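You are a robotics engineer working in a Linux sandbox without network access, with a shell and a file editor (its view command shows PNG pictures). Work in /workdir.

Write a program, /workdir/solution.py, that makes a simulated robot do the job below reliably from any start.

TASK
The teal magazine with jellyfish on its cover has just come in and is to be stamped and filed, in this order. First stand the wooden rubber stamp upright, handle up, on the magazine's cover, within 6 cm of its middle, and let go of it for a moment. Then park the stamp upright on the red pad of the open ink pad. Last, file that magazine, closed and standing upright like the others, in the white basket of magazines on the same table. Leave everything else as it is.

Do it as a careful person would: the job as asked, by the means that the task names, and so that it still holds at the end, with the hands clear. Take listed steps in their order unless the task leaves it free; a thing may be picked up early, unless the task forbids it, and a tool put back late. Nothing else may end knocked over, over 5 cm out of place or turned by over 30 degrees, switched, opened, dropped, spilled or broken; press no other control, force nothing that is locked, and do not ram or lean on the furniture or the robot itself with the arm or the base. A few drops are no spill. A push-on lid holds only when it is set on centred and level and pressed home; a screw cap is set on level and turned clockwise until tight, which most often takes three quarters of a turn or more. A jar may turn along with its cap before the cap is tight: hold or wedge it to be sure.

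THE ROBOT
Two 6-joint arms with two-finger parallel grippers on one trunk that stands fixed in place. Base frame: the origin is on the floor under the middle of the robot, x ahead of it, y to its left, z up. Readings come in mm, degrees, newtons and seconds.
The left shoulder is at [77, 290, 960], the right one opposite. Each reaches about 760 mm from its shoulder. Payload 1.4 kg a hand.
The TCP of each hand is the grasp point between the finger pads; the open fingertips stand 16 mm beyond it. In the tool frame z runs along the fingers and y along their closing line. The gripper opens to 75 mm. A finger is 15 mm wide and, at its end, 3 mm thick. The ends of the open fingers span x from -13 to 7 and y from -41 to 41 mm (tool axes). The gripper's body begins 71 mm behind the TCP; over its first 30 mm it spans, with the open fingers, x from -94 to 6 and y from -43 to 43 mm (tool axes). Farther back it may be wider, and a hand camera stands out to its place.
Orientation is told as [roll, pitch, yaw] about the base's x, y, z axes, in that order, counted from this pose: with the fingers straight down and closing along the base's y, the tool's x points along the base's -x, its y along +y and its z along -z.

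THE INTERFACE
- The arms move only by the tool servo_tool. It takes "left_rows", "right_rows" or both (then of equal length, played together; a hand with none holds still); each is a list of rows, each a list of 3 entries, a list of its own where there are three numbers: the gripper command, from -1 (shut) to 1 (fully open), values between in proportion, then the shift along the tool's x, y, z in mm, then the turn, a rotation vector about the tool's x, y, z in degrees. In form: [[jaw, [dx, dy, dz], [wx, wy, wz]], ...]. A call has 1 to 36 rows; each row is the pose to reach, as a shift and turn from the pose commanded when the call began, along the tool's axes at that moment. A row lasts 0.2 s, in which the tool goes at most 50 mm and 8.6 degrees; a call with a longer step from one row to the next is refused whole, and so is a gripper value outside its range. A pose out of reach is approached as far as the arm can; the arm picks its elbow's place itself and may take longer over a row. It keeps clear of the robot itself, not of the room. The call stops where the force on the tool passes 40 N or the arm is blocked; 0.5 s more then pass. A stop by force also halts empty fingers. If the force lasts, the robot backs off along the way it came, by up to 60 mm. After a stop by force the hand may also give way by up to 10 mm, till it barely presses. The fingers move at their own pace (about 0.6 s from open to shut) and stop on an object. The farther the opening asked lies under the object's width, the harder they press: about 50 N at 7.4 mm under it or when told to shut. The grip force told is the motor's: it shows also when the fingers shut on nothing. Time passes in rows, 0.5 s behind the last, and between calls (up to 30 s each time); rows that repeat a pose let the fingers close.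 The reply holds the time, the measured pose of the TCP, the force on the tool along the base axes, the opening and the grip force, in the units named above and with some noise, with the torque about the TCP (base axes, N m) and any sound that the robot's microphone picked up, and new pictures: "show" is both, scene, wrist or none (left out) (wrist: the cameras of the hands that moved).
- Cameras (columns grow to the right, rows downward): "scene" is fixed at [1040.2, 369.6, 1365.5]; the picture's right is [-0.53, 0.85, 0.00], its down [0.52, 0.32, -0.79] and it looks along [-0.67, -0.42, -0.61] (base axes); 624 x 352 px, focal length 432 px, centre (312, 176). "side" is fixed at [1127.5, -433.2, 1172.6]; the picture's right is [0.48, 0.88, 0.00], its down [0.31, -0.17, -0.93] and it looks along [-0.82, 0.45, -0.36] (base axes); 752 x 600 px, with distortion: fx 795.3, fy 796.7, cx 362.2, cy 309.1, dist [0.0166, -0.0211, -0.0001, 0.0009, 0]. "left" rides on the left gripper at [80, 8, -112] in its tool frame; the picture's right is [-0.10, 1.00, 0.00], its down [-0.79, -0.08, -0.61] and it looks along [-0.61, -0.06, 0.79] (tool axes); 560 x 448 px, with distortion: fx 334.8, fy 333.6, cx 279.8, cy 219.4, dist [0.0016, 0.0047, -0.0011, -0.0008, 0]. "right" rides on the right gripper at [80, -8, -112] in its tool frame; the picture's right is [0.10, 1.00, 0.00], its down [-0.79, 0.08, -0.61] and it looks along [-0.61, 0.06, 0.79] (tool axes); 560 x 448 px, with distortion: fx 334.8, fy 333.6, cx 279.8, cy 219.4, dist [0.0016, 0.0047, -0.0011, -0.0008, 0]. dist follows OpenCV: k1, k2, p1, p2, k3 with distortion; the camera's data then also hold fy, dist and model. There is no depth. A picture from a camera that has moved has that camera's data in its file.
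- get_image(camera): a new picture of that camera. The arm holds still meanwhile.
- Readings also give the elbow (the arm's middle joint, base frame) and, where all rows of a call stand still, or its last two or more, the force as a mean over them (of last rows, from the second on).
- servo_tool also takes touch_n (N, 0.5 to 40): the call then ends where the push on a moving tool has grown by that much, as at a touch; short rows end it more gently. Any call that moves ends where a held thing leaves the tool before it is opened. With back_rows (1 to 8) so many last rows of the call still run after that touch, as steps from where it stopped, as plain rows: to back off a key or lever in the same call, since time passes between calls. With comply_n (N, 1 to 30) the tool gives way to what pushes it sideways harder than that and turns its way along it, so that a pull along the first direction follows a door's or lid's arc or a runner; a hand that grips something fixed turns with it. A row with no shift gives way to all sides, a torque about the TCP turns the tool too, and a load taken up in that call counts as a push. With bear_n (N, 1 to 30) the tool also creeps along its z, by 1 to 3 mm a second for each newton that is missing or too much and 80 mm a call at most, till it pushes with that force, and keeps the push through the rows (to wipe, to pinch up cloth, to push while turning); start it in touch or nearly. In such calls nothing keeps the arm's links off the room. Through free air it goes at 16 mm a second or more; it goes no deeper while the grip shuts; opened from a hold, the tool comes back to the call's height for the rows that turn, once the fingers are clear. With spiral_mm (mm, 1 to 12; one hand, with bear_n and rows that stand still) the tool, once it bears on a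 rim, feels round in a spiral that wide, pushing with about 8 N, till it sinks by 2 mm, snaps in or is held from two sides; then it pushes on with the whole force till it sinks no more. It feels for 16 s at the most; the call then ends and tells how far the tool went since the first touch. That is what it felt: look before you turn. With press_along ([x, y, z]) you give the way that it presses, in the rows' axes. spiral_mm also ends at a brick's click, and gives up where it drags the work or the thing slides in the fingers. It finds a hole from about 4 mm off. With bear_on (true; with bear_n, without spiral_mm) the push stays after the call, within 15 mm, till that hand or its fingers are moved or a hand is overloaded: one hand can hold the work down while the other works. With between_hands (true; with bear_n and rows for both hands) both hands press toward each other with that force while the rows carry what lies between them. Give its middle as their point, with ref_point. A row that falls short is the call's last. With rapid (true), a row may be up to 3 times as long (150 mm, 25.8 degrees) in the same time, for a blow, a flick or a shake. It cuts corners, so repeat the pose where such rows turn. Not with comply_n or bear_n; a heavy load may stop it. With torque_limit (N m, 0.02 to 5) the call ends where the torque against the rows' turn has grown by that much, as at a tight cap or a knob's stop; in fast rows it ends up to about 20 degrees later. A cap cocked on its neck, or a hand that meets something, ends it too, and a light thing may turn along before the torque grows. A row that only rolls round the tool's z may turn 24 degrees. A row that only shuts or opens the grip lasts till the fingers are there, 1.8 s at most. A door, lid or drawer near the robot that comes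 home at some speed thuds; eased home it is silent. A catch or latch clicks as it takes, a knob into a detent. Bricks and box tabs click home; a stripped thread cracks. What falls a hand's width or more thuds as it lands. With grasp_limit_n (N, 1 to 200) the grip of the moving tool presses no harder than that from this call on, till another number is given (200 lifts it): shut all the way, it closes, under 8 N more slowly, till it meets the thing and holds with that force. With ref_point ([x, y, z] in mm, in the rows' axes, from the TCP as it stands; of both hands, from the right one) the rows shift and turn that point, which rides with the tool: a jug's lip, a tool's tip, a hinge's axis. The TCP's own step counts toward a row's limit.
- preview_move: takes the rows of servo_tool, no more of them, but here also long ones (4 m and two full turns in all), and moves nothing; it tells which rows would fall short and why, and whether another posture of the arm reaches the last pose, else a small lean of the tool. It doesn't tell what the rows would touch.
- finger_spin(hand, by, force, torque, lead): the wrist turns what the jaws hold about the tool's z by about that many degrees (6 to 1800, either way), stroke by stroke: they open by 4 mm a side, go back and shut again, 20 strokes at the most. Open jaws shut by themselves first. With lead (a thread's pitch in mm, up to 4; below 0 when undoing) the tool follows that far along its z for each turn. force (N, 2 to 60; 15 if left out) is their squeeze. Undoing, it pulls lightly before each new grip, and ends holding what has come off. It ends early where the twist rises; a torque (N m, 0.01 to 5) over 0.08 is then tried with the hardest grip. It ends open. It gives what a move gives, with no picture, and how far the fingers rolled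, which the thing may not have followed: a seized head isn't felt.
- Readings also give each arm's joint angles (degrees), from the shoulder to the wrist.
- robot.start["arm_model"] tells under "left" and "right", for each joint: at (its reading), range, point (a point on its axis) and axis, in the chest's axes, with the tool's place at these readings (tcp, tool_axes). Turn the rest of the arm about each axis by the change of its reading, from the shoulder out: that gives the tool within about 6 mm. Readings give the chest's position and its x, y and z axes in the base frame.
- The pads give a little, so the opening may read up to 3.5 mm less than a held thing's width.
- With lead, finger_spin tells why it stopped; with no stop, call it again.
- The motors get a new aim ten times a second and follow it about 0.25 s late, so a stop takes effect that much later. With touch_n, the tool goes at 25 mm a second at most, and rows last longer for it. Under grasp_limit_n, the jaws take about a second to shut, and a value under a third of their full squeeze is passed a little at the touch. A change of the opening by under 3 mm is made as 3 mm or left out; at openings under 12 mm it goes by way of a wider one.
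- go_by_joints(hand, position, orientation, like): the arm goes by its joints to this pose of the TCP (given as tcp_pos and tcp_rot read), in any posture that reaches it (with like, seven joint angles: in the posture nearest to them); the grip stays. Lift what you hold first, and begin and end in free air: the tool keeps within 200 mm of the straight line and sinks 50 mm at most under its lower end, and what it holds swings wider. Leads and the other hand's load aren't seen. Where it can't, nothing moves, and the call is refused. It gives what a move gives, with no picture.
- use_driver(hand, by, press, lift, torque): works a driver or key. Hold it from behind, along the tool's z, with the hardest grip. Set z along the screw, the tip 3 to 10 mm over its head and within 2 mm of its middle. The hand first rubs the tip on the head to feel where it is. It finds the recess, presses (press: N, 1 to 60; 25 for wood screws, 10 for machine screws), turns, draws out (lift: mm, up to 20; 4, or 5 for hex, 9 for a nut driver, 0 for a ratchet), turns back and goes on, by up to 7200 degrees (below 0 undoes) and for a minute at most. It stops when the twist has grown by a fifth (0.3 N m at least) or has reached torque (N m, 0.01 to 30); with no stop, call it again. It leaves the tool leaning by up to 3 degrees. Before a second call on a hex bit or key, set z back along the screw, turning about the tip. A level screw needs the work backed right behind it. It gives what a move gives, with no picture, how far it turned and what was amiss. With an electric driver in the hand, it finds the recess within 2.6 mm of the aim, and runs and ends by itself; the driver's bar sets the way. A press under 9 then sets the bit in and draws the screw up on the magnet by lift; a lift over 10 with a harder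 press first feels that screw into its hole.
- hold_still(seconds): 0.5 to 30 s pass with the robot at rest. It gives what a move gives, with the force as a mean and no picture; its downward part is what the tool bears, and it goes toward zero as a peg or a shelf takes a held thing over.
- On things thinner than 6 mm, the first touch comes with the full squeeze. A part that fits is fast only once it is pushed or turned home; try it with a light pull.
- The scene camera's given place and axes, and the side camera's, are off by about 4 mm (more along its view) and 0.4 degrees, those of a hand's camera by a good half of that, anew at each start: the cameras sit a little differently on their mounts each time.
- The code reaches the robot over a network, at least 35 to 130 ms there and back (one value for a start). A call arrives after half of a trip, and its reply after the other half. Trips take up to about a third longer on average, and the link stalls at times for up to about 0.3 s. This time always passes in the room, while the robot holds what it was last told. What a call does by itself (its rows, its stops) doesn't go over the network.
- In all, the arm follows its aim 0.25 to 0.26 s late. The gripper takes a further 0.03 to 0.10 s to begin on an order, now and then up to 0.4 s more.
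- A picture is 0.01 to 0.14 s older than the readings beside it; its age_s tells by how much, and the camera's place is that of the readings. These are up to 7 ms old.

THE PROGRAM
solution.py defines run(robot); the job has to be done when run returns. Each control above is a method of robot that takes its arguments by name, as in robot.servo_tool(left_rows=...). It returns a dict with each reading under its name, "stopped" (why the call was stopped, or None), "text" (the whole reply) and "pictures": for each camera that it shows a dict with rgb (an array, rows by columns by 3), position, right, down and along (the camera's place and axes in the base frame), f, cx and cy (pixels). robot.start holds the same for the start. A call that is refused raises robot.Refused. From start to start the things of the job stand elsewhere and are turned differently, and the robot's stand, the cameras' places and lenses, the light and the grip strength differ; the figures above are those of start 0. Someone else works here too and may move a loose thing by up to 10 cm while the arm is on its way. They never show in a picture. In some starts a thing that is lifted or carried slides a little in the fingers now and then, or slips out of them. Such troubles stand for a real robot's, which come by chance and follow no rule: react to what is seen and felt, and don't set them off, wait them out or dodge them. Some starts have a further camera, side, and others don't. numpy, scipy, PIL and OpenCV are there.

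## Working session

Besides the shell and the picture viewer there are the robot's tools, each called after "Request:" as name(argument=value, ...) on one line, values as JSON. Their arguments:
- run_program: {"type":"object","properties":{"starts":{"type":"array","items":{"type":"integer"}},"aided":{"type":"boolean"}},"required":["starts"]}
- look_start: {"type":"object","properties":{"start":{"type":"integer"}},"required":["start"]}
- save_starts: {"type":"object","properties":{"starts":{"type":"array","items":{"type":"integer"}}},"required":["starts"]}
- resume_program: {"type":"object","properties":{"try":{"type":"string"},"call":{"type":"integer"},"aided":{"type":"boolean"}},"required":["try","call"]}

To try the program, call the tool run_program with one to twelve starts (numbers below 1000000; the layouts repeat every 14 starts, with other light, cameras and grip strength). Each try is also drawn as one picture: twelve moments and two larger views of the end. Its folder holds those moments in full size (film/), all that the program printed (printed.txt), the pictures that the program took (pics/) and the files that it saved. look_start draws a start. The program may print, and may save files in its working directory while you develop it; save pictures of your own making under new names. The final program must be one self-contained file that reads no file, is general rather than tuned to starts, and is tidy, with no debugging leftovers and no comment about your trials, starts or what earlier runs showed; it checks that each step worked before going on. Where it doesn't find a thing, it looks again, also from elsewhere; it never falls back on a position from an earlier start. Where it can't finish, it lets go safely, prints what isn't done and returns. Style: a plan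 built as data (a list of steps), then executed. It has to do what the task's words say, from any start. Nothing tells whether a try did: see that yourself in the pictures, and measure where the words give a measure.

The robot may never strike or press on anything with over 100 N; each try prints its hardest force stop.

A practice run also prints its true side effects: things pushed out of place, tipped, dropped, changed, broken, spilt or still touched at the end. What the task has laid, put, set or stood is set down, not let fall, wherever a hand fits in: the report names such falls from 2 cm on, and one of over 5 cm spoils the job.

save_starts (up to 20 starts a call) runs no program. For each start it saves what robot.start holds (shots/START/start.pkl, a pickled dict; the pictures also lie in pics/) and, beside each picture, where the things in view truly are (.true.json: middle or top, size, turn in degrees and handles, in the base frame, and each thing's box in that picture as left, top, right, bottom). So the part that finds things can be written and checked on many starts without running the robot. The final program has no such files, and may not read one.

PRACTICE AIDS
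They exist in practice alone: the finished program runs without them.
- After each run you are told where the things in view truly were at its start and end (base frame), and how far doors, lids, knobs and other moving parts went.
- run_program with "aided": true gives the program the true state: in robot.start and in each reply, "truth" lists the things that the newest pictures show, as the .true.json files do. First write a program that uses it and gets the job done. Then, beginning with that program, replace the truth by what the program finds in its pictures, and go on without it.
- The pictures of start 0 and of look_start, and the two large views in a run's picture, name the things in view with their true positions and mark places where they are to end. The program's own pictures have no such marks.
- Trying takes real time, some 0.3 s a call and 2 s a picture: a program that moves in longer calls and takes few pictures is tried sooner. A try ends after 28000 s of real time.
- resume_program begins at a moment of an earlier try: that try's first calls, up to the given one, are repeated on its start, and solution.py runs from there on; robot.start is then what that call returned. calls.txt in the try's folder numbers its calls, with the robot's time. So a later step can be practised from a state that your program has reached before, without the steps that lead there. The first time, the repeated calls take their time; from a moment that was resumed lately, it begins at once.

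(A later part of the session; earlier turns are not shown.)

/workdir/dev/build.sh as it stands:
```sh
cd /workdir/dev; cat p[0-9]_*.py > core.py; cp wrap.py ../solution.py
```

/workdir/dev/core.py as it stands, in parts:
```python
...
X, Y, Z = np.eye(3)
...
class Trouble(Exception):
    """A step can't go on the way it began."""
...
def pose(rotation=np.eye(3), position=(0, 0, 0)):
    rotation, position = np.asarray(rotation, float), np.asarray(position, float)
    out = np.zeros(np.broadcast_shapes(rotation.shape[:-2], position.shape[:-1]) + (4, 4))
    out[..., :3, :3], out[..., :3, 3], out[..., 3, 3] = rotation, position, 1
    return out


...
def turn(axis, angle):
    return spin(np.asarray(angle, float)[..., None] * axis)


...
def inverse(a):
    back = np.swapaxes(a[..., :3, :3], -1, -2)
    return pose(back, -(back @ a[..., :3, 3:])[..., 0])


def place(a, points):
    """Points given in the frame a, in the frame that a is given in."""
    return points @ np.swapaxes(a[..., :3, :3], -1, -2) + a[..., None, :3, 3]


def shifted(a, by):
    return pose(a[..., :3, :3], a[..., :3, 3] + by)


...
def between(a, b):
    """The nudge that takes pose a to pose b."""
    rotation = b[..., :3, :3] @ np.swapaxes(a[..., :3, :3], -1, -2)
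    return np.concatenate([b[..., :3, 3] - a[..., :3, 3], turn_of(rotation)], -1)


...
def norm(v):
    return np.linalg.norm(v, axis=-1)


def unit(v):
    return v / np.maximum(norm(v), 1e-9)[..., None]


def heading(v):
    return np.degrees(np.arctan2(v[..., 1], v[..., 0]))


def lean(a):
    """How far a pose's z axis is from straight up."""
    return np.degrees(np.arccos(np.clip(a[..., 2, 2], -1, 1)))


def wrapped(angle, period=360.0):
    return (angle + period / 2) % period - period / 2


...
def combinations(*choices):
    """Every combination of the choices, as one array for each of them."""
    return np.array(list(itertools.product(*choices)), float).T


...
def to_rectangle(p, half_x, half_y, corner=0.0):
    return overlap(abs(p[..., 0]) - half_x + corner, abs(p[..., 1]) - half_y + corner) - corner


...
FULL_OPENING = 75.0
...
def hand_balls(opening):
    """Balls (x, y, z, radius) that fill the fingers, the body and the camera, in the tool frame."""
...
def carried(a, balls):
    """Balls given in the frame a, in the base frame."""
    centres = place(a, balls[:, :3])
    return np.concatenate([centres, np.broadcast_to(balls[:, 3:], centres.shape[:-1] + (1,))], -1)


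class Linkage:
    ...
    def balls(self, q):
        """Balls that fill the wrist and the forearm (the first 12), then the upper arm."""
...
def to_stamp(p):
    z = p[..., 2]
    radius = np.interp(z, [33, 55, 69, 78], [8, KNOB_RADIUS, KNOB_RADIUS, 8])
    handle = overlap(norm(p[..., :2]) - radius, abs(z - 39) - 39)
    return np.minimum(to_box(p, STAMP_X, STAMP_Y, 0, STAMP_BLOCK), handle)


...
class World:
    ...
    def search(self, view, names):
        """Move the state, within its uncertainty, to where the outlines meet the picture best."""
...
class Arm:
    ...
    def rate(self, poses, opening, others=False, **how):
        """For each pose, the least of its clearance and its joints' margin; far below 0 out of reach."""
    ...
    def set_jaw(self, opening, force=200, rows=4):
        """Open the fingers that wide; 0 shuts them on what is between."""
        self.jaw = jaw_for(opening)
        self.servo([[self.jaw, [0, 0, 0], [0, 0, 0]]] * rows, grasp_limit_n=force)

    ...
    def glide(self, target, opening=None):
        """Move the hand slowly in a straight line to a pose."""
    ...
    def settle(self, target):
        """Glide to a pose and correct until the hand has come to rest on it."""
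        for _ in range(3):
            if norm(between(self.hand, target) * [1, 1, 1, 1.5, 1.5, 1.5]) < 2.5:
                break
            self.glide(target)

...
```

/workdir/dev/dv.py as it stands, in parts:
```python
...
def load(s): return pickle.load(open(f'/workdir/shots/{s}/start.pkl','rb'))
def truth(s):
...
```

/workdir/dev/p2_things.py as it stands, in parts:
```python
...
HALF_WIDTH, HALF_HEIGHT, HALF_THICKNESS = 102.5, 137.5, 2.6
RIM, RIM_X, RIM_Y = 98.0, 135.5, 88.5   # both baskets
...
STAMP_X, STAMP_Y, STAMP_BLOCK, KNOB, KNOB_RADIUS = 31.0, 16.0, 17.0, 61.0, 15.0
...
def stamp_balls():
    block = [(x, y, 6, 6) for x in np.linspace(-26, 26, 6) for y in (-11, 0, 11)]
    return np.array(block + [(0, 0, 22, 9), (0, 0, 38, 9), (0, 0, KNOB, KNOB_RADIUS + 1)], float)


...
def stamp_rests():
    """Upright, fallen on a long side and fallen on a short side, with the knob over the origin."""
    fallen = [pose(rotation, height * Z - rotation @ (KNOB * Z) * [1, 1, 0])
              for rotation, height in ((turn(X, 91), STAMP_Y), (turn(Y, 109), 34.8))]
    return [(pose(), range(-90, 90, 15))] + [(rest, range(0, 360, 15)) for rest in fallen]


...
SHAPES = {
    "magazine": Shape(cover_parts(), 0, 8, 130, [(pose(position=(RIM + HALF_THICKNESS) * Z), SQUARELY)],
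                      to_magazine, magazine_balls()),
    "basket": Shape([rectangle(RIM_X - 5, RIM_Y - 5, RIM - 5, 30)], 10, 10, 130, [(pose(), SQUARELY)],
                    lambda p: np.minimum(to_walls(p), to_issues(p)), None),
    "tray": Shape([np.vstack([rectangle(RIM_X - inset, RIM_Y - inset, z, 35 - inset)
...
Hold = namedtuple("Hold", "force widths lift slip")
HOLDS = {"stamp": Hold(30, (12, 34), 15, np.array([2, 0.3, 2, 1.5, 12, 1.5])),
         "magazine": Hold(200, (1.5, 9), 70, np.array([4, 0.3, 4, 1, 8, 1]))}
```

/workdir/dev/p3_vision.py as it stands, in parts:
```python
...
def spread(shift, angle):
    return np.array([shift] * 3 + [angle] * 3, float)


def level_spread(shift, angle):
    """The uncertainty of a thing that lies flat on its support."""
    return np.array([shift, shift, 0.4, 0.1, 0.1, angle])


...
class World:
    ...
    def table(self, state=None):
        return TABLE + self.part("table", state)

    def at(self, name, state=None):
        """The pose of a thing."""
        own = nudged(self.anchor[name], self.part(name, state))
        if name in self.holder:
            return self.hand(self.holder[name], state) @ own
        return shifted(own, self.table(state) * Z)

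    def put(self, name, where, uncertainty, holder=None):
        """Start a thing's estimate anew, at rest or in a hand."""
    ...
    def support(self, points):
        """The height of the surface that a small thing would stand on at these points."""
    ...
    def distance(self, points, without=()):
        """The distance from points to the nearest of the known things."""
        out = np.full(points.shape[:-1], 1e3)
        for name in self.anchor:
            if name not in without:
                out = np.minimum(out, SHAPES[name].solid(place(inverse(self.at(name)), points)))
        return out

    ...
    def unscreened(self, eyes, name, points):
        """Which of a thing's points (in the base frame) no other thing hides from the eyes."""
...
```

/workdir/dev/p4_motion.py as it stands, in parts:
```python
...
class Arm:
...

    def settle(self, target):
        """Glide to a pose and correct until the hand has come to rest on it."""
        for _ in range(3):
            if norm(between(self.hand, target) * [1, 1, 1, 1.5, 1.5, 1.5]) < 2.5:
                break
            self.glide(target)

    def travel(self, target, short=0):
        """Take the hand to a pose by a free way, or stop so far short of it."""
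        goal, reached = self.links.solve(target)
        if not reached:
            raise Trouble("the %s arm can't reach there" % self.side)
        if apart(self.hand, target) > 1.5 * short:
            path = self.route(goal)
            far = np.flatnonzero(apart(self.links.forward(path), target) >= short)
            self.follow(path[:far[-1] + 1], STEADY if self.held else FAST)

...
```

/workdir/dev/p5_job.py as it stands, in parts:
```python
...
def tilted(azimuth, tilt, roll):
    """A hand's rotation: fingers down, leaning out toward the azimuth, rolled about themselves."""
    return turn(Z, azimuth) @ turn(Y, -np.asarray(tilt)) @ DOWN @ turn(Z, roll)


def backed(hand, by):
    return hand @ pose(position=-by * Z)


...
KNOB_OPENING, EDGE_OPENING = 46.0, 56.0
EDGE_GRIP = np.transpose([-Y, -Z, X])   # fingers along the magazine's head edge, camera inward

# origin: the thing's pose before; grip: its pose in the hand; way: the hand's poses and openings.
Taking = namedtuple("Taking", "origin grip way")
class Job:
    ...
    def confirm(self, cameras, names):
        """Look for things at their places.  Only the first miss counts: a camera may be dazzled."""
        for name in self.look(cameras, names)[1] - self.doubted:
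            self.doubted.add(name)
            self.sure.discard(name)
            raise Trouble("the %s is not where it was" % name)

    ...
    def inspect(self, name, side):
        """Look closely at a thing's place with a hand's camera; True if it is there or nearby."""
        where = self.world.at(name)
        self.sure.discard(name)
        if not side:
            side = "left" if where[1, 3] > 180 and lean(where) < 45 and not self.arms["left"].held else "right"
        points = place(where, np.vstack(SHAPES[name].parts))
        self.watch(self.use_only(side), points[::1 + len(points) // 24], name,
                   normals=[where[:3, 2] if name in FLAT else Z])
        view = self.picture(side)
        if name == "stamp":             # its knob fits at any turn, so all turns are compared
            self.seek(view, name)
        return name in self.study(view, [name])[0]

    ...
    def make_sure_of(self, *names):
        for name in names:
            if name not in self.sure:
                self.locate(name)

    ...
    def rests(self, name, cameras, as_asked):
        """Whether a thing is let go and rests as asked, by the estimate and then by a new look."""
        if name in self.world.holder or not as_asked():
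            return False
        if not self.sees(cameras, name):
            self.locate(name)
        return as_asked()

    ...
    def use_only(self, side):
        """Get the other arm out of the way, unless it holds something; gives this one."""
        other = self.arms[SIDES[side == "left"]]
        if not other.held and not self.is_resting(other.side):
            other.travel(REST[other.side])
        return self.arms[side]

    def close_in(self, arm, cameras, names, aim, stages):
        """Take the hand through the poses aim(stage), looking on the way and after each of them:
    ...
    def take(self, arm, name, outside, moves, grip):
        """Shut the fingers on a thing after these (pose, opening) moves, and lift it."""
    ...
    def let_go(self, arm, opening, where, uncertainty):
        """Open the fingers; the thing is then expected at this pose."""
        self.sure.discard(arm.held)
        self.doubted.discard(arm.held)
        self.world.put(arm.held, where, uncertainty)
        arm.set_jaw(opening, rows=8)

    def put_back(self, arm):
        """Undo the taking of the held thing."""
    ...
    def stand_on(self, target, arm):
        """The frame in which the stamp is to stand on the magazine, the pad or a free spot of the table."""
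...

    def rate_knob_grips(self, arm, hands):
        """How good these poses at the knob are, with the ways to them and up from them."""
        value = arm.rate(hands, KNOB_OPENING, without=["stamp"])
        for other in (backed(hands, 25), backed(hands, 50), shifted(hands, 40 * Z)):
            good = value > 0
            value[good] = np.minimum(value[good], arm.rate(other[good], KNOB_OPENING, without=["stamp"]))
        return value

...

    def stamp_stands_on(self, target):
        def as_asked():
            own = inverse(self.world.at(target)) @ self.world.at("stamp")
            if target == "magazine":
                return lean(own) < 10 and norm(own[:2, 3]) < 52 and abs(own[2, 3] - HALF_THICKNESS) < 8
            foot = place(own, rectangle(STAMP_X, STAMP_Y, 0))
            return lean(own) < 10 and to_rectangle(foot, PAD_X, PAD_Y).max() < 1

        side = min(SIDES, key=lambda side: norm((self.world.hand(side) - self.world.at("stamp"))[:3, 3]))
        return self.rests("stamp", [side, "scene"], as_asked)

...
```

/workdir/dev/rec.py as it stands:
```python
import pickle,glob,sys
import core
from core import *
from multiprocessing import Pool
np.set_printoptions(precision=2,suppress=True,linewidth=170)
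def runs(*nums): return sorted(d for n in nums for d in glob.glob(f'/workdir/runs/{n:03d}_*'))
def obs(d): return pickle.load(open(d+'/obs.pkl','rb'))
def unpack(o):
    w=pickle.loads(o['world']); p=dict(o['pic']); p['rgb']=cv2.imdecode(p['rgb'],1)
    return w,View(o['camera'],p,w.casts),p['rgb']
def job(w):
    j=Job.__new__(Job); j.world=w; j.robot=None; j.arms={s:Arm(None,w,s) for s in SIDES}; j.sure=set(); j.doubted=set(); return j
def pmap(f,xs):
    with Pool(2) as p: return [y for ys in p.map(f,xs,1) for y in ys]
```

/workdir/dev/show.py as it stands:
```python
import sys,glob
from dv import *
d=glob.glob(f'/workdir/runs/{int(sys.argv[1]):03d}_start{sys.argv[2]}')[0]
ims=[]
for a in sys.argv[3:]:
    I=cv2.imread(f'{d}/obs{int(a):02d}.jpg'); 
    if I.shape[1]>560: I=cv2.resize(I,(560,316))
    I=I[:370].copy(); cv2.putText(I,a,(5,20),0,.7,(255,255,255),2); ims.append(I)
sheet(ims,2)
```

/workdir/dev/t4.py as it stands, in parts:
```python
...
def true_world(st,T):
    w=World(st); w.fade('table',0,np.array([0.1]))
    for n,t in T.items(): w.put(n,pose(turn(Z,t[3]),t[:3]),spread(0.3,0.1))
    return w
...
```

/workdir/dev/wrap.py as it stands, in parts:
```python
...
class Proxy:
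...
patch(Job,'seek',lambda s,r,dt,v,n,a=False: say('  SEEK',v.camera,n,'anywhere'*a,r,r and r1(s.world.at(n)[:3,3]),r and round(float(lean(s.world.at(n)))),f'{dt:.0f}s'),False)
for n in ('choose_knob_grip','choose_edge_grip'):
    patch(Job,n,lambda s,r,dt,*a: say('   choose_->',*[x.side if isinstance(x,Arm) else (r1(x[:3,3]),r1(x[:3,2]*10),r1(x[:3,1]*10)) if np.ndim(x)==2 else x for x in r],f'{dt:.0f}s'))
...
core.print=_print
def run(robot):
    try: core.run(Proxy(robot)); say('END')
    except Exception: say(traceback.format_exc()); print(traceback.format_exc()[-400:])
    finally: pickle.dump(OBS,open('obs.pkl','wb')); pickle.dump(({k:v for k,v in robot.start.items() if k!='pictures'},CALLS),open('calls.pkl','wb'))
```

```bash
cd /workdir/dev && export OPENBLAS_NUM_THREADS=1 && mkdir -p v2 && cp p[0-9]_*.py v2/ && python3 - <<'E'
s=open('p3_vision.py').read()
old='''        if name == "stamp":
            spots[:, 2] = self.support(spots)
'''
new='''        if name == "stamp":             # it may be on a thing, or under one that overhangs
            raised = np.column_stack([spots[:, :2], self.support(spots)])
            spots = np.unique(np.vstack([spots, raised]), axis=0)
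'''
assert old in s; s=s.replace(old,new); open('p3_vision.py','w').write(s)

s=open('p2_things.py').read()
s=s.replace('Hold(30, (12, 34), 15,','Hold(30, (12, 66), 15,'); open('p2_things.py','w').write(s)

s=open('p5_job.py').read()
a=s.index('    def rate_knob_grips'); b=s.index('    def stamp_stands_on')
s=s[:a]+'''    def rate_stamp_grips(self, arm, hands, opening):
        """How good these poses at the stamp are, with the ways to them and up from them."""
        value = arm.rate(hands, opening, without=["stamp"])
        for other in (backed(hands, 25), backed(hands, 50), shifted(hands, 40 * Z)):
            good = value > 0
            value[good] = np.minimum(value[good], arm.rate(other[good], opening, without=["stamp"]))
        return value

    def choose_stamp_grip(self, pinch, target):
        """The arm, and its hand's pose in the stamp's frame, that do best both here and at the target."""
        world, azimuths, best = self.world, np.array(pinch.azimuths), (-np.inf, None, None)
        tilt, roll, depth, azimuth = (a.reshape(-1, len(azimuths)) for a in combinations(
            pinch.tilts, pinch.rolls, (0, 5, 10), azimuths))
        grips = pose(tilted(azimuth, tilt, roll), pinch.height * Z)
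        grips = grips @ pose(position=depth[..., None] * unit(np.array([0.5, 0, -1])))
        misfit = (target == "pad") * np.maximum(abs(wrapped(azimuths - azimuths[:, None], 180)) - 8, 0)
        hands, block = world.at("stamp") @ grips, place(world.at("stamp"), STAMP_BLOCK * Z[None])
        for arm in self.arms.values():
            here = there = self.rate_stamp_grips(arm, hands, pinch.opening)
            if target:
                there = self.rate_stamp_grips(arm, self.stand_on(target, arm) @ grips, pinch.opening)
                there = (np.minimum(there, 18)[:, None] - misfit).max(-1)
            in_view = world.unscreened((hands @ world.mount[arm.side])[..., :3, 3], "stamp", block)
            value = np.minimum(here, there) + 0.1 * (here + there) + 5 * in_view + 2 * (arm.side == "right")
            value -= abs(wrapped(roll, 180)) / 10 + 10 * (roll > 90) + depth / 4 + abs(tilt - pinch.tilt) / 10
            value[np.minimum(here, there) < 1] = -np.inf
            if value.max() > best[0]:
                best = (value.max(), arm, grips.reshape(-1, 4, 4)[np.argmax(value)])
        return best[1:]

    def take_stamp(self, target):
        """Take the stamp with a grip that can stand it on the target, or else with one that can move it."""
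        world = self.world
        if "stamp" in world.holder:
            return
        self.make_sure_of("tray", target, "stamp")
        for pinch, destination in ((FROM_ABOVE, target), (FROM_ABOVE, "table"), (ACROSS_KNOB, None),
                                   (ACROSS_BLOCK, None)):
            arm, grip = self.choose_stamp_grip(pinch, destination)
            if arm:
                break
        else:
            raise Trouble("the fingers have no room at the stamp")

        def aim(by):
            return backed(world.at("stamp") @ grip, by)

        self.use_only(arm.side).set_jaw(pinch.opening)
        self.close_in(arm, [arm.side], ["stamp"], aim, (50, 25, 0))
        arm.settle(aim(0))
        self.take(arm, "stamp", aim(50), [], inverse(arm.hand) @ world.at("stamp"))
        self.confirm([arm.side, "scene"], ["stamp"])

    def set_stamp(self, target):
        """Stand the stamp on the target.  If this grip can't, stand it on the table or lay it there
        with its knob toward the robot, to be taken anew."""
        world, yaws = self.world, np.arange(0, 360, 4.0)
        arm = self.arms[world.holder["stamp"]]
        opening = min(round(arm.opening) + 24, FULL_OPENING)
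        upright = pose(turn(Z, yaws))
        lying = np.vstack([upright @ rest @ pose(turn(Z, flip))
                           for rest, _ in stamp_rests()[1:] for flip in (0, 180)])
        askew = (target == "pad") * abs(wrapped(yaws, 180))
        self.make_sure_of(target)
        for destination, stands, misfit in ((target, upright, np.maximum(askew - 8, 0.2 * askew)),
                                            ("table", upright, 0), ("table", lying, 8 + 8 * lying[:, 0, 2])):
            hands = self.stand_on(destination, arm) @ stands @ inverse(arm.grip())
            value = self.rate_stamp_grips(arm, hands, opening - 8) - misfit
            if value.max() > 0:
                break
        else:
            return self.put_back(arm)

        def aim(height):
            stand = self.stand_on(destination, arm) @ stands[np.argmax(value)]
            return shifted(stand, height * Z) @ inverse(arm.grip())

        self.close_in(arm, [arm.side, "scene"], ["stamp", target], aim, (35, 12))
        arm.glide(aim(-3))
        stand = aim(0) @ arm.grip()
        self.let_go(arm, opening, shifted(stand, (world.at("stamp") - stand)[:3, 3] * [1, 1, 0]),
                    level_spread(4, 5))
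        arm.glide(backed(arm.hand, 50))
        arm.set_jaw(FULL_OPENING)

'''+s[b:]
s=s.replace('''# origin: the thing's pose before;''','''# A kind of grip on the stamp.  height: of the TCP on its axis; opening: before the fingers shut;
# tilt: the best one; tilts, rolls, azimuths: those to try, in the stamp's frame.
Pinch = namedtuple("Pinch", "height opening tilt tilts rolls azimuths")
ROLLS = (0, -20, 20, -40, 40, 160, 180, 200)
FROM_ABOVE = Pinch(KNOB, KNOB_OPENING, 35, range(25, 66, 5), ROLLS, range(0, 360, 10))
ACROSS_KNOB = Pinch(KNOB, KNOB_OPENING, 90, range(60, 141, 10), ROLLS, range(0, 360, 15))
ACROSS_BLOCK = Pinch(STAMP_BLOCK / 2, FULL_OPENING, 90, range(50, 161, 10), (0, 180), range(0, 360, 90))

# origin: the thing's pose before;''')
open('p5_job.py','w').write(s)
E
sed -i "s/'choose_knob_grip'/'choose_stamp_grip'/" wrap.py; sh build.sh
cat > t32.py <<'E'
# grips for normal (n) and fallen (f) stamps
from dv import *
import rec,t4
def desc(arm,g,w,op=46.):
    if not arm: return 'none'
    h=w.at('stamp')@g; v=rec.job(w).rate_stamp_grips(arm,h[None],op)[0]
    return f"{arm.side[0]} az{heading(h[:3,2]):4.0f} tilt{180-lean(h):3.0f} rel{180-lean(g):3.0f} bank{h[2,1]:4.1f} cam{h[2,0]:4.1f} v{v:3.0f}"
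def f(s):
    st=load(s); w=t4.true_world(st,truth(s)); j=rec.job(w); out=[]
    if MODE=='n':
        a=desc(*j.choose_stamp_grip(FROM_ABOVE,'magazine'),w)
        w.put('stamp',j.stand_on('magazine',j.arms['right']),spread(1,1))
        return [f'{s:2d} {a} | '+desc(*j.choose_stamp_grip(FROM_ABOVE,'pad'),w)]
    r=np.random.default_rng(s)
    for _ in range(3):
        while True:
            p=np.array([r.uniform(320,600),r.uniform(-400,150),0])
            z=w.support(p[None])[0]; z=z if r.random()<.5 else w.table()[0]
            k=1+(r.random()<.15); P=pose(turn(Z,r.uniform(0,360)),p+z*Z)@SHAPES['stamp'].rests[k][0]
            b=carried(P,stamp_balls()); own=place(inverse(w.at('tray')),b[:,:3]); mg=place(inverse(w.at('magazine')),b[:,:3])
            if z>800 and to_rectangle(mg,HALF_WIDTH,HALF_HEIGHT).max()<0: break
            if z<730 and (w.distance(b[:,:3],['stamp'])-b[:,3]).min()>0 and (to_rectangle(own,RIM_X,RIM_Y).min()>0 or mg[:,0].mean()<-HALF_WIDTH): break
        w.put('stamp',P,spread(1,1)); res='NONE'
        for n,(pi,d) in enumerate(((FROM_ABOVE,'pad' if z>800 else 'magazine'),(FROM_ABOVE,'table'),(ACROSS_KNOB,None),(ACROSS_BLOCK,None))):
            a=j.choose_stamp_grip(pi,d)
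            if a[0]: res=f'{n} '+desc(*a,w,pi.opening); break
        out.append(f'{s:2d} k{k} {p[0]:.0f},{p[1]:.0f},{z:.0f} ax{heading(P[:3,2]):4.0f}: '+res)
    return out
MODE=sys.argv[1]
print('\n'.join(rec.pmap(f,list(map(int,sys.argv[2:])))))
E
time python3 t32.py n 0 1 2 3 4 5 6 7 8 9 10 11 12 13
```

```text
 0 r az  68 tilt 35 rel 35 bank 0.0 cam-0.6 v 25 | r az   0 tilt 35 rel 35 bank 0.0 cam-0.6 v 25
 1 r az  29 tilt 45 rel 45 bank-0.5 cam-0.5 v 11 | r az   0 tilt 35 rel 35 bank 0.0 cam-0.6 v 25
 2 r az  58 tilt 35 rel 35 bank 0.0 cam-0.6 v 25 | r az   0 tilt 35 rel 35 bank 0.0 cam-0.6 v 25
 3 r az -47 tilt 30 rel 30 bank 0.0 cam-0.5 v 18 | r az   0 tilt 35 rel 35 bank 0.0 cam-0.6 v 25
 4 r az -30 tilt 35 rel 35 bank 0.0 cam-0.6 v 22 | r az   0 tilt 35 rel 35 bank 0.0 cam-0.6 v 25
 5 l az -22 tilt 50 rel 50 bank 0.3 cam-0.7 v 19 | r az -10 tilt 45 rel 45 bank 0.0 cam-0.7 v 25
 6 l az -53 tilt 40 rel 40 bank 0.0 cam-0.6 v 19 | r az   0 tilt 35 rel 35 bank 0.0 cam-0.6 v 25
 7 r az -23 tilt 35 rel 35 bank 0.0 cam-0.6 v 17 | r az   0 tilt 35 rel 35 bank 0.0 cam-0.6 v 25
 8 r az  72 tilt 35 rel 35 bank 0.0 cam-0.6 v 22 | r az   0 tilt 35 rel 35 bank 0.0 cam-0.6 v 25
 9 r az  27 tilt 35 rel 35 bank 0.0 cam-0.6 v 20 | r az   0 tilt 35 rel 35 bank 0.0 cam-0.6 v 25
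10 r az  64 tilt 30 rel 30 bank-0.3 cam-0.4 v 17 | r az   0 tilt 35 rel 35 bank 0.0 cam-0.6 v 25
11 r az  27 tilt 40 rel 40 bank 0.0 cam-0.6 v 25 | r az  10 tilt 40 rel 40 bank 0.0 cam-0.6 v 25
12 r az  16 tilt 35 rel 35 bank 0.2 cam-0.5 v 17 | r az  10 tilt 40 rel 40 bank 0.0 cam-0.6 v 25
13 r az  24 tilt 35 rel 35 bank 0.0 cam-0.6 v 23 | r az   0 tilt 35 rel 35 bank 0.0 cam-0.6 v 25
real	2m15.806s
user	4m13.450s
sys	0m3.906s
```

```bash
cd /workdir/dev && export OPENBLAS_NUM_THREADS=1 && time timeout 570 python3 t32.py f 0 1 2 3 4 5 6 7 8 9 10 11 12 13
```

```text
 0 k2 548,-398,720 ax -97: 0 r az  71 tilt 50 rel 60 bank 0.1 cam-0.8 v  2
 0 k1 369,75,720 ax  62: 2 l az-118 tilt  1 rel 90 bank-0.0 cam 0.0 v  8
 0 k1 328,-332,720 ax 132: 0 r az -48 tilt 36 rel 55 bank-0.0 cam 0.6 v  6
 1 k1 463,123,720 ax  22: 3 r az  22 tilt 49 rel140 bank-0.0 cam-0.8 v  4
 1 k1 439,55,720 ax -80: NONE
 1 k1 531,-104,823 ax  19: 2 r az  19 tilt 19 rel110 bank-0.0 cam-0.3 v  6
 2 k2 393,-236,720 ax-144: 0 r az  36 tilt 49 rel 60 bank-0.0 cam-0.8 v  4
 2 k1 524,-297,720 ax 147: 0 r az  -3 tilt 36 rel 60 bank 0.2 cam-0.6 v  1
 2 k1 477,-317,720 ax  62: 2 r az  62 tilt 29 rel120 bank-0.0 cam-0.5 v  5
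 3 k1 588,-244,720 ax  15: 2 r az  15 tilt  9 rel100 bank 0.1 cam-0.1 v  5
 3 k1 320,135,720 ax-129: 0 l az  51 tilt 36 rel 55 bank-0.0 cam 0.6 v  6
 3 k1 370,11,720 ax-118: NONE
 4 k1 573,-138,823 ax -96: 0 r az  84 tilt 46 rel 45 bank-0.0 cam 0.7 v  6
 4 k1 424,133,720 ax 129: NONE
 4 k2 517,119,720 ax 179: NONE
 5 k2 427,-175,720 ax  -0: 2 r az  -0 tilt  1 rel110 bank 0.0 cam-0.0 v  8
 5 k1 518,-399,720 ax -17: 2 r az 163 tilt  1 rel 90 bank-0.0 cam 0.0 v  8
 5 k2 411,43,720 ax-109: 2 l az  11 tilt 35 rel 90 bank 0.2 cam 0.6 v  2
 6 k1 334,68,720 ax-152: 0 l az  28 tilt 26 rel 65 bank-0.0 cam 0.4 v  6
 6 k1 540,-374,720 ax  66: 2 r az-114 tilt  1 rel 90 bank-0.0 cam 0.0 v  8
 6 k1 496,-333,720 ax-177: 0 r az   3 tilt 51 rel 40 bank 0.0 cam-0.8 v  2
 7 k1 495,93,720 ax  18: NONE
 7 k1 565,-397,720 ax  78: 0 r az -82 tilt 28 rel 65 bank-0.0 cam 0.5 v  6
 7 k1 405,-247,720 ax  92: 0 r az -53 tilt 32 rel 65 bank 0.0 cam 0.5 v  3
 8 k1 412,143,720 ax-137: 0 l az  30 tilt 37 rel 55 bank-0.0 cam 0.6 v  5
 8 k2 430,-159,720 ax 172: 0 r az  -8 tilt 49 rel 60 bank-0.0 cam-0.8 v  4
 8 k1 575,-317,720 ax -84: 0 r az  80 tilt 32 rel 60 bank-0.0 cam 0.5 v  6
 9 k1 564,-242,720 ax 168: 0 r az -12 tilt 51 rel 40 bank 0.0 cam-0.8 v  2
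 9 k1 540,-226,720 ax 177: 0 r az  -3 tilt 51 rel 40 bank 0.0 cam-0.8 v  2
 9 k2 337,-330,720 ax  81: 0 r az -87 tilt 50 rel 60 bank-0.1 cam-0.8 v  2
10 k2 588,-286,720 ax-175: NONE
10 k1 358,-21,720 ax-106: 0 l az  45 tilt 36 rel 60 bank-0.0 cam 0.6 v  5
10 k2 581,-320,720 ax -34: 2 r az -34 tilt 11 rel120 bank-0.1 cam-0.2 v  5
11 k2 356,-125,720 ax  53: 0 l az-102 tilt 48 rel 65 bank 0.1 cam-0.7 v  3
11 k1 580,-361,720 ax 134: 0 r az -66 tilt 28 rel 65 bank 0.0 cam 0.5 v  6
11 k1 423,-119,720 ax -40: 0 r az 123 tilt 32 rel 60 bank-0.0 cam 0.5 v  6
12 k1 390,121,720 ax  36: 2 l az  36 tilt  9 rel100 bank-0.0 cam-0.2 v  7
12 k1 321,-102,720 ax  60: 0 r az-104 tilt 32 rel 60 bank 0.0 cam 0.5 v  6
12 k1 447,-143,720 ax -22: 0 r az 122 tilt 32 rel 65 bank-0.0 cam 0.5 v  2
13 k1 585,-62,823 ax -95: 0 r az  85 tilt 41 rel 50 bank-0.0 cam 0.7 v  6
13 k1 434,-115,720 ax  89: 3 r az  89 tilt  9 rel100 bank 0.0 cam 0.2 v  8
13 k1 598,-383,720 ax -48: 2 r az -48 tilt 19 rel110 bank-0.0 cam-0.3 v  6
real	4m17.582s
user	8m2.051s
sys	0m4.535s
```

```bash
cd /workdir/dev && python3 - <<'E'
s=open('wrap.py').read()
s=s.replace('''def run(robot):
    try: core.run(Proxy(robot))''','''class Resumed:      # a fresh start dict in a resumed try
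    def __init__(s,robot):
        s._r=robot; row=[[1,[0,0,0],[0,0,0]]]
        rep=robot.servo_tool(left_rows=row,right_rows=row,show='both')
        old=pickle.load(open(open('/workdir/dev/resume.txt').read().strip()+'/calls.pkl','rb'))[0]
        s.start={**old,**rep,'arm_model':old['arm_model']}
    def __getattr__(s,n): return getattr(s._r,n)
def run(robot):
    if robot.start['t']>0: robot=Resumed(robot)
    try: core.run(Proxy(robot))''')
open('wrap.py','w').write(s)
E
echo /workdir/runs/012_start101 > resume.txt; sh build.sh
```

```text
(no output)
```

Request:
resume_program(try="012_start101", call=59)

```text
start 101: the program ran to its end; ended at 335 s after 50 calls; force stops 0; side effects: stamp tipped; picture: runs/014_start101/film.png
truly, at the start (base frame, mm): rubber stamp middle [331.0, 27.0, 759.0], turned -77.0 degrees; magazine middle [560.0, -60.0, 819.0], turned 0.0 degrees; ink pad top [392.0, -294.0, 734.0], turned -162.0 degrees; plastic basket middle [510.0, -60.0, 769.0], turned 0.0 degrees; front half of issue fourteen middle [560.0, -60.0, 822.0], turned to -0.0 degrees (shut 0.0, open 178.0); front half of issue thirteen middle [482.0, 251.0, 857.0], turned to -0.0 degrees (shut 0.0, open 178.0); magazine middle [482.0, 254.0, 856.0], turned 0.0 degrees; front half of issue twelve middle [487.0, 263.0, 858.0], turned to -0.0 degrees (shut 0.0, open 178.0); front half of issue eleven middle [479.0, 274.0, 859.0], turned to -0.0 degrees (shut 0.0, open 178.0); ink pad middle [403.0, -328.0, 728.0], turned -162.0 degrees; magazine middle [487.0, 265.0, 857.0], turned 0.0 degrees; magazine middle [479.0, 276.0, 858.0], turned 0.0 degrees; front half of issue ten middle [483.0, 285.0, 860.0], turned to -0.0 degrees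 (shut 0.0, open 178.0); magazine middle [483.0, 287.0, 859.0], turned 0.0 degrees; front half of issue eight middle [477.0, 295.0, 862.0], turned to -0.0 degrees (shut 0.0, open 178.0); front half of issue nine middle [482.0, 289.0, 855.0], turned to -0.0 degrees (shut 0.0, open 178.0)
truly, at the end (base frame, mm): rubber stamp middle [591.0, -184.0, 736.0], turned 152.0 degrees; magazine middle [560.0, -60.0, 819.0], turned 0.0 degrees; ink pad top [392.0, -294.0, 734.0], turned -162.0 degrees; magazine middle [476.0, 308.0, 864.0], turned 0.0 degrees; front half of issue six middle [476.0, 305.0, 865.0], turned to -0.0 degrees (shut 0.0, open 178.0); magazine middle [481.0, 332.0, 858.0], turned 0.0 degrees; front half of issue one middle [481.0, 330.0, 858.0], turned to -0.0 degrees (shut 0.0, open 178.0); magazine middle [480.0, 317.0, 860.0], turned 0.0 degrees; front half of issue four middle [480.0, 315.0, 861.0], turned to -0.0 degrees (shut 0.0, open 178.0); magazine middle [491.0, 328.0, 863.0], turned 0.0 degrees; front half of issue two middle [491.0, 325.0, 864.0], turned to -0.0 degrees (shut 0.0, open 178.0); magazine middle [481.0, 322.0, 856.0], turned 0.0 degrees; magazine middle [477.0, 298.0, 862.0], turned 0.0 degrees; front half of issue three middle [481.0, 319.0, 856.0], turned to -0.0 degrees (shut 0.0, open 178.0); front half of issue eight middle [477.0, 295.0, 862.0], turned to -0.0 degrees (shut 0.0, open 178.0); magazine middle [479.0, 311.0, 853.0], turned 0.0 degrees
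truly, parts that move: front half of issue fourteen turns from 0 (shut) to 178 (open) degrees: -0 at the start, -0 to -0 on the way, -0 at the end; front half of issue thirteen turns from 0 (shut) to 178 (open) degrees: -0 at the start, -0 to -0 on the way, -0 at the end; front half of issue twelve turns from 0 (shut) to 178 (open) degrees: -0 at the start, -0 to -0 on the way, -0 at the end; front half of issue eleven turns from 0 (shut) to 178 (open) degrees: -0 at the start, -0 to -0 on the way, -0 at the end; front half of issue ten turns from 0 (shut) to 178 (open) degrees: -0 at the start, -0 to -0 on the way, -0 at the end; front half of issue eight turns from 0 (shut) to 178 (open) degrees: -0 at the start, -0 to -0 on the way, -0 at the end; front half of issue nine turns from 0 (shut) to 178 (open) degrees: -0 at the start, -0 to -0 on the way, -0 at the end; front half of issue six turns from 0 (shut) to 178 (open) degrees: -0 at the start, -0 to -0 on the way, -0 at the end
Trouble in trying to stand the stamp on the magazine's cover: the fingers did not meet the stamp.
Trouble in trying to stand the stamp on the magazine's cover: the fingers have no room at the stamp.
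Trouble in trying to stand the stamp on the magazine's cover: the fingers have no room at the stamp.
Trouble in trying to stand the stamp on the magazine's cover: the fingers have no room at the stamp.
Trouble in trying to stand the stamp on the magazine's cover: the fingers have no room at the stamp.
Trouble in trying to stand the stamp on the magazine's cover: the fingers have no room at the stamp.
Not done: stand the stamp on the magazine's cover; park the stamp on the ink pad; file the magazine in the white basket; see that the stamp is still parked.
```

```bash
cd /workdir/dev && sed -n '3,64p' ../runs/014_start101/log.txt | grep -v route | sed 's/, /,/g' | cut -c1-130
```

```text
[  0   0.0]   SEEK scene magazine anywhere True [558.5,-59.6,820.8] 0 1s
[  0   0.0]   SEEK scene basket anywhere True [477.4,253.2,720.1] 0 1s
[  0   0.0]   SEEK scene tray anywhere True [507.7,-60.7,720.1] 0 1s
[  0   0.0]   SEEK scene pad anywhere True [390.4,-293.4,720.1] 0 1s
[  0   0.0]   SEEK scene stamp anywhere True [530.8,-238.9,736.7] 96 2s
[  0   0.0] OBS0 scene mag+189/0.71 bas+52/0.85 tra+35/0.91 pad+65/1.00 sta+101/0.95
[  0   0.0] OBS1 right mag+55/0.85 bas-5/1.00 tra+43/0.98 pad+34/1.00 sta+109/0.88
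[  0   0.0] OBS2 left bas+13/0.92
[  0   0.0] locate pad
[  1 171.6]   #1 r 6 rows [377.6,-300.1,859.0] w 74.9 g 0.2 F [-0.2,0.7,1.1] 
[  2 171.6] OBS3 right mag+28/0.93 bas-5/0.80 tra+37/0.78 pad+65/1.00 sta+106/0.95
[  2 171.6] take_stamp magazine
[  2 171.6] choose_stamp_grip magazine
[  2 171.6]    choose_-> None None 5s
[  2 171.6] choose_stamp_grip table
[  2 171.6]    choose_-> None None 5s
[  2 171.6] choose_stamp_grip
[  2 171.6]    choose_-> None None 1s
[  2 171.6] choose_stamp_grip
[  2 171.6]    choose_-> right ([0.0,2.3,-1.2],[-0.0,-6.4,7.7],[10.0,-0.0,0.0]) 0s
[  3 185.6]   #1 r 4 rows [376.9,-300.2,858.3] w 74.9 g 0.0 F [-0.8,1.3,1.5] 
[  4 188.4]   #2 r 11 rows [451.4,-281.6,794.0] w 74.9 g 0.1 F [-2.8,1.0,0.6] 
[  5 188.4] OBS4 right tra+54/0.54 pad+29/1.00 sta+65/1.00
[  6 191.8]   #3 r 10 rows [509.2,-279.7,767.5] w 74.9 g 0.1 F [-3.0,2.1,1.8] 
[  7 191.8] OBS5 right tra!52/0.31 pad+19/1.00 sta+71/0.89
[  8 195.4]   #4 r 9 rows [522.0,-263.1,753.8] w 74.9 g 0.0 F [0.4,-0.3,1.8] 
[  9 196.8]   #5 r 4 rows [519.0,-262.2,750.7] w 74.9 g 0.1 F [-0.7,-1.1,2.0] 
[  9 196.8]   settled [-0.0,0.2,0.1,-0.0,-0.4,0.4]
[ 10 196.8] OBS6 right tra!40/0.28 pad-5/1.00 sta+69/0.94
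[ 11 200.3]   #6 r 9 rows [524.6,-243.3,732.7] w 74.9 g 0.1 F [-3.9,-0.4,3.1] 
[ 12 201.7]   #7 r 4 rows [529.5,-243.3,733.2] w 74.9 g 0.0 F [-3.6,0.6,0.6] 
[ 13 203.3]   #8 r 5 rows [527.5,-243.1,734.2] w 74.9 g 0.0 F [0.2,0.4,-1.1] 
[ 13 203.3]   settled [0.6,0.0,0.1,-0.3,0.2,0.4]
[ 14 203.3] OBS7 right tra+19/0.58 sta+60/0.80
[ 14 203.3]   settled [0.1,-0.5,0.5,-0.3,0.3,0.5]
[ 15 206.8]   #9 r 7 rows [527.4,-242.6,734.5] w 61.1 g 25.8 F [0.0,-0.5,-0.5] 
[ 16 208.6]   #10 r 6 rows [525.1,-241.9,743.4] w 61.1 g 26.5 F [3.3,-0.9,-2.4] 
[ 17 210.6]   #11 r 7 rows [521.4,-249.8,762.1] w 61.1 g 26.4 F [3.6,0.0,-2.5] 
[ 18 210.6] OBS8 right tra!34/0.24 sta!40/0.57
[ 19 210.6] OBS9 scene mag+186/0.73 bas+52/0.85 tra+35/1.00 pad-2/1.00 sta+30/1.00
[ 19 210.6] set_stamp magazine
[ 19 210.6] put_back
[ 20 215.2]   #1 r 5 rows [524.1,-247.8,781.7] w 61.1 g 26.4 F [0.1,-0.9,-2.3] 
[ 21 218.6]   #2 r 14 rows [530.6,-247.3,740.0] w 61.1 g 25.8 F [-1.9,-0.5,1.8] 
[ 22 221.0]   #3 r 8 rows [532.2,-247.3,740.6] w 75.0 g 0.2 F [-1.3,-0.4,1.6] 
[ 23 224.2]   #4 r 13 rows [509.6,-280.3,761.4] w 75.0 g 0.1 F [4.0,-1.1,-1.1] 
[ 23 224.2] take_stamp magazine
[ 23 224.2] locate stamp
[ 24 228.5]   #1 r 17 rows [515.8,-244.7,841.6] w 75.0 g 0.1 F [-0.4,-0.6,-2.6] 
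[ 25 228.5]   SEEK right stamp  True [545.8,-237.9,736.7] 89 2s
[ 25 228.5] OBS10 right mag+84/0.93 tra+21/0.90 pad+25/0.92 sta+112/0.83
[ 25 228.5] choose_stamp_grip magazine
[ 25 228.5]    choose_-> None None 5s
[ 25 228.5] choose_stamp_grip table
[ 25 228.5]    choose_-> None None 5s
[ 25 228.5] choose_stamp_grip
[ 25 228.5]    choose_-> right ([1.5,9.6,58.5],[-0.0,-7.7,6.4],[-9.4,2.2,2.6]) 1s
```

```bash
cd /workdir/dev && sed -n '65,92p' ../runs/014_start101/log.txt | grep -v route | sed 's/, /,/g' | cut -c1-130; python3 show.py 14 101 8 12 13 14
```

```text
[ 26 243.7]   #2 r 4 rows [516.9,-244.3,843.3] w 46.1 g 0.0 F [1.7,0.0,-1.1] 
[ 27 251.0]   #3 r 26 rows [514.8,-283.2,802.0] w 46.1 g 0.1 F [0.2,0.2,0.5] 
[ 28 256.8]   #4 r 26 rows [526.1,-257.7,841.3] w 46.1 g 0.0 F [-6.6,2.3,1.5] 
[ 29 256.8] OBS11 right mag+44/1.00 pad+17/1.00 sta+104/0.78
[ 30 260.0]   #5 r 9 rows [551.6,-220.1,785.5] w 46.1 g 0.1 F [-3.5,0.6,1.9] 
[ 31 260.0] OBS12 right mag+33/0.88 pad-11/1.00 sta+59/0.86
[ 32 263.1]   #6 r 9 rows [562.9,-206.3,766.3] w 46.1 g 0.0 F [-4.7,0.2,3.8] 
[ 33 264.5]   #7 r 4 rows [564.1,-205.4,766.5] w 46.1 g 0.1 F [1.7,-2.2,3.8] 
[ 34 265.9]   #8 r 4 rows [563.7,-204.9,766.1] w 45.9 g 0.1 F [-3.2,0.3,2.8] 
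[ 34 265.9]   settled [2.5,0.4,2.6,0.4,-0.8,0.2]
[ 35 265.9] OBS13 right mag!28/0.00 pad-4/0.00 sta+57/0.88
[ 36 269.8]   #9 r 9 rows [581.1,-188.0,765.6] w 45.9 g 0.0 F [-5.5,-1.0,8.5] 
[ 37 272.2]   #10 r 9 rows [580.6,-187.8,764.7] w 45.8 g 0.0 F [-2.0,-1.8,12.4] 
[ 38 274.2]   #11 r 7 rows [580.1,-187.5,764.0] w 45.8 g 0.2 F [-3.6,-1.7,15.8] 
[ 38 274.2]   settled [8.6,1.6,19.5,2.1,-2.5,0.3]
[ 39 274.2] OBS14 right mag+19/0.95 sta-11/0.00
[ 40 277.3]   #12 r 7 rows [580.3,-187.5,763.2] w 45.8 g 0.1 F [-3.8,-0.7,19.2] 
[ 41 279.3]   #13 r 7 rows [579.8,-187.9,762.4] w 45.6 g 0.0 F [-3.6,-1.6,22.3] 
[ 42 281.3]   #14 r 7 rows [579.2,-188.0,761.3] w 45.6 g 0.0 F [-3.2,0.4,24.6] 
[ 42 281.3]   settled [7.8,2.4,16.9,2.8,-1.9,0.0]
[ 43 284.9]   #15 r 7 rows [574.4,-185.2,756.1] w 0.0 g 43.7 F [-3.3,-0.1,22.7] 
[ 43 284.9] PRINT Trouble in trying to stand the stamp on the magazine's cover: the fingers did not meet the stamp.
[ 43 284.9] recover
[ 44 287.2]   #16 r 4 rows [593.9,-186.7,769.3] w 45.9 g 0.0 F [1.5,-0.4,1.3] stopped in row 4 (right hand): the arm was blocked (
[ 45 292.0]   #17 r 21 rows [562.6,-239.6,817.5] w 46.1 g 0.1 F [4.4,0.3,-2.3] 
[ 46 293.6]   #18 r 4 rows [562.3,-239.5,817.9] w 75.0 g 0.0 F [4.9,-0.8,-2.3] 
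```

View /workdir/view/a.png

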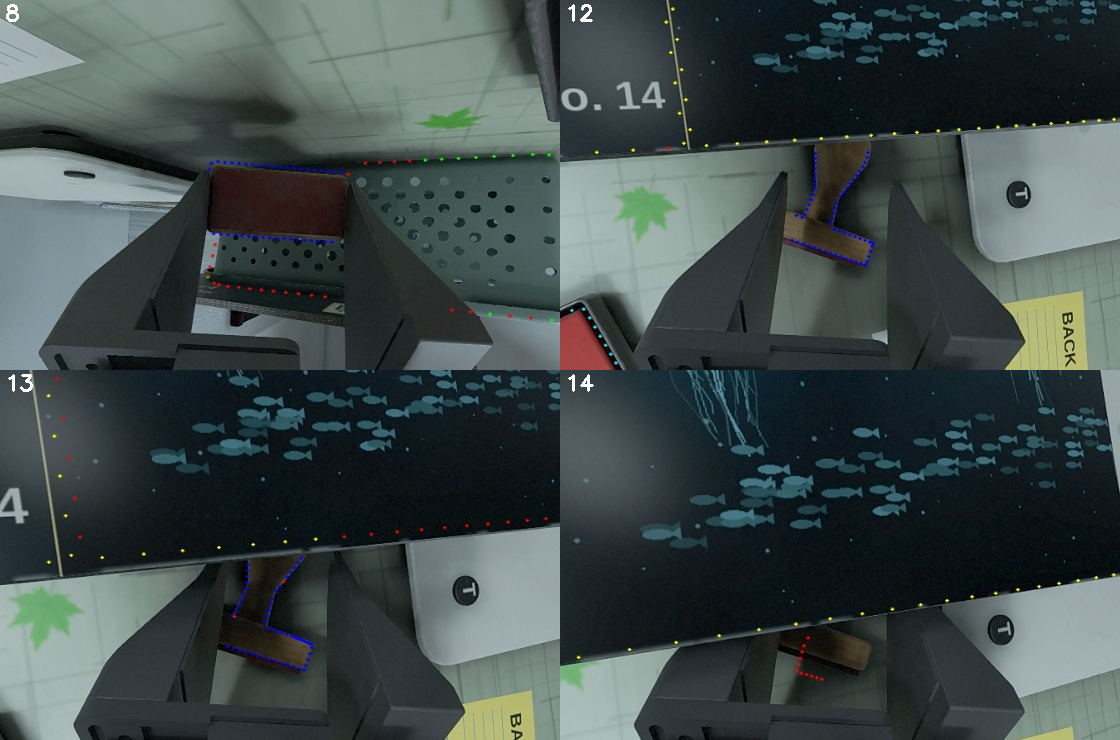

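```bash
cd /workdir/dev && export OPENBLAS_NUM_THREADS=1 && python3 - <<'E'
s=open('p5_job.py').read()
old='''        hands, block = world.at("stamp") @ grips, place(world.at("stamp"), STAMP_BLOCK * Z[None])
'''
new='''        balls = carried(grips, hand_balls(pinch.opening))
        fits = (to_stamp(balls[..., :3]) - balls[..., 3]).min(-1) > 4
        hands, block = world.at("stamp") @ grips, place(world.at("stamp"), STAMP_BLOCK * Z[None])
'''
assert old in s; s=s.replace(old,new)
s=s.replace("value[np.minimum(here, there) < 1] = -np.inf","value[~fits | (np.minimum(here, there) < 1)] = -np.inf")
old=s[s.index("        for destination, stands, misfit in"):s.index("        else:\n            return self.put_back(arm)\n\n        def aim(height):\n            stand")]
new='''        for destination, stands, bonus in ((target, upright, -np.maximum(askew - 8, 0.2 * askew)),
                                           ("table", upright, 0), ("table", lying, 6 - 3 * lying[:, 0, 2])):
            hands = self.stand_on(destination, arm) @ stands @ inverse(arm.grip())
            value = self.rate_stamp_grips(arm, hands, opening - 8) + bonus
            if value.max() > 0:
                break
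'''
s=s.replace(old,new)
open('p5_job.py','w').write(s)
s=open('p4_motion.py').read()
old=s[s.index("    def settle("):s.index("    def travel(")]
new='''    def settle(self, target):
        """Glide to a pose and correct until the hand has come to rest on it."""
        for glides in range(3):
            miss = norm(between(self.hand, target) * [1, 1, 1, 1.5, 1.5, 1.5])
            if miss < 2.5:
                break
            if glides and miss > 14:
                raise Trouble("something is in the way of the %s hand" % self.side)
            self.glide(target)

'''
s=s.replace(old,new); open('p4_motion.py','w').write(s)
E
sh build.sh; cat > t42.py <<'E'
# size of settle corrections in the logs
import glob,re,numpy as np,sys
out=[]
for d in sorted(glob.glob('/workdir/runs/0*')):
    try: L=open(d+'/log.txt').read().split('\n')
    except: continue
    P=[]
    for l in L:
        m=re.search(r'rows \[([-\d., ]+)\]',l)
        if m: P.append(np.array(eval(m.group(1))))
        elif 'settled' in l:
            if len(P)>1: out.append((np.linalg.norm(P[-1]-P[0]).round(1),d[14:],l[:11]))
            P=[]
        else: P=[]
out.sort(reverse=True); print(len(out),out[:14])
E
python3 t42.py
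```

```text
252 [(np.float64(13.1), '008_start20', '[ 32  95.0]'), (np.float64(12.8), '006_start5', '[ 41 112.2]'), (np.float64(11.9), '012_start110', '[ 29  73.8]'), (np.float64(11.9), '011_start34', '[ 36 106.0]'), (np.float64(11.6), '008_start13', '[ 15  47.0]'), (np.float64(11.4), '007_start9', '[ 79 213.3]'), (np.float64(10.7), '009_start26', '[ 44 147.9]'), (np.float64(10.2), '008_start21', '[ 78 212.8]'), (np.float64(10.2), '008_start14', '[ 23  77.3]'), (np.float64(9.8), '007_start9', '[ 74 202.7]'), (np.float64(9.7), '008_start13', '[ 35  97.6]'), (np.float64(9.6), '005_start0', '[ 32  86.5]'), (np.float64(9.5), '008_start19', '[ 26  80.1]'), (np.float64(9.5), '008_start12', '[ 77 208.7]')]
```

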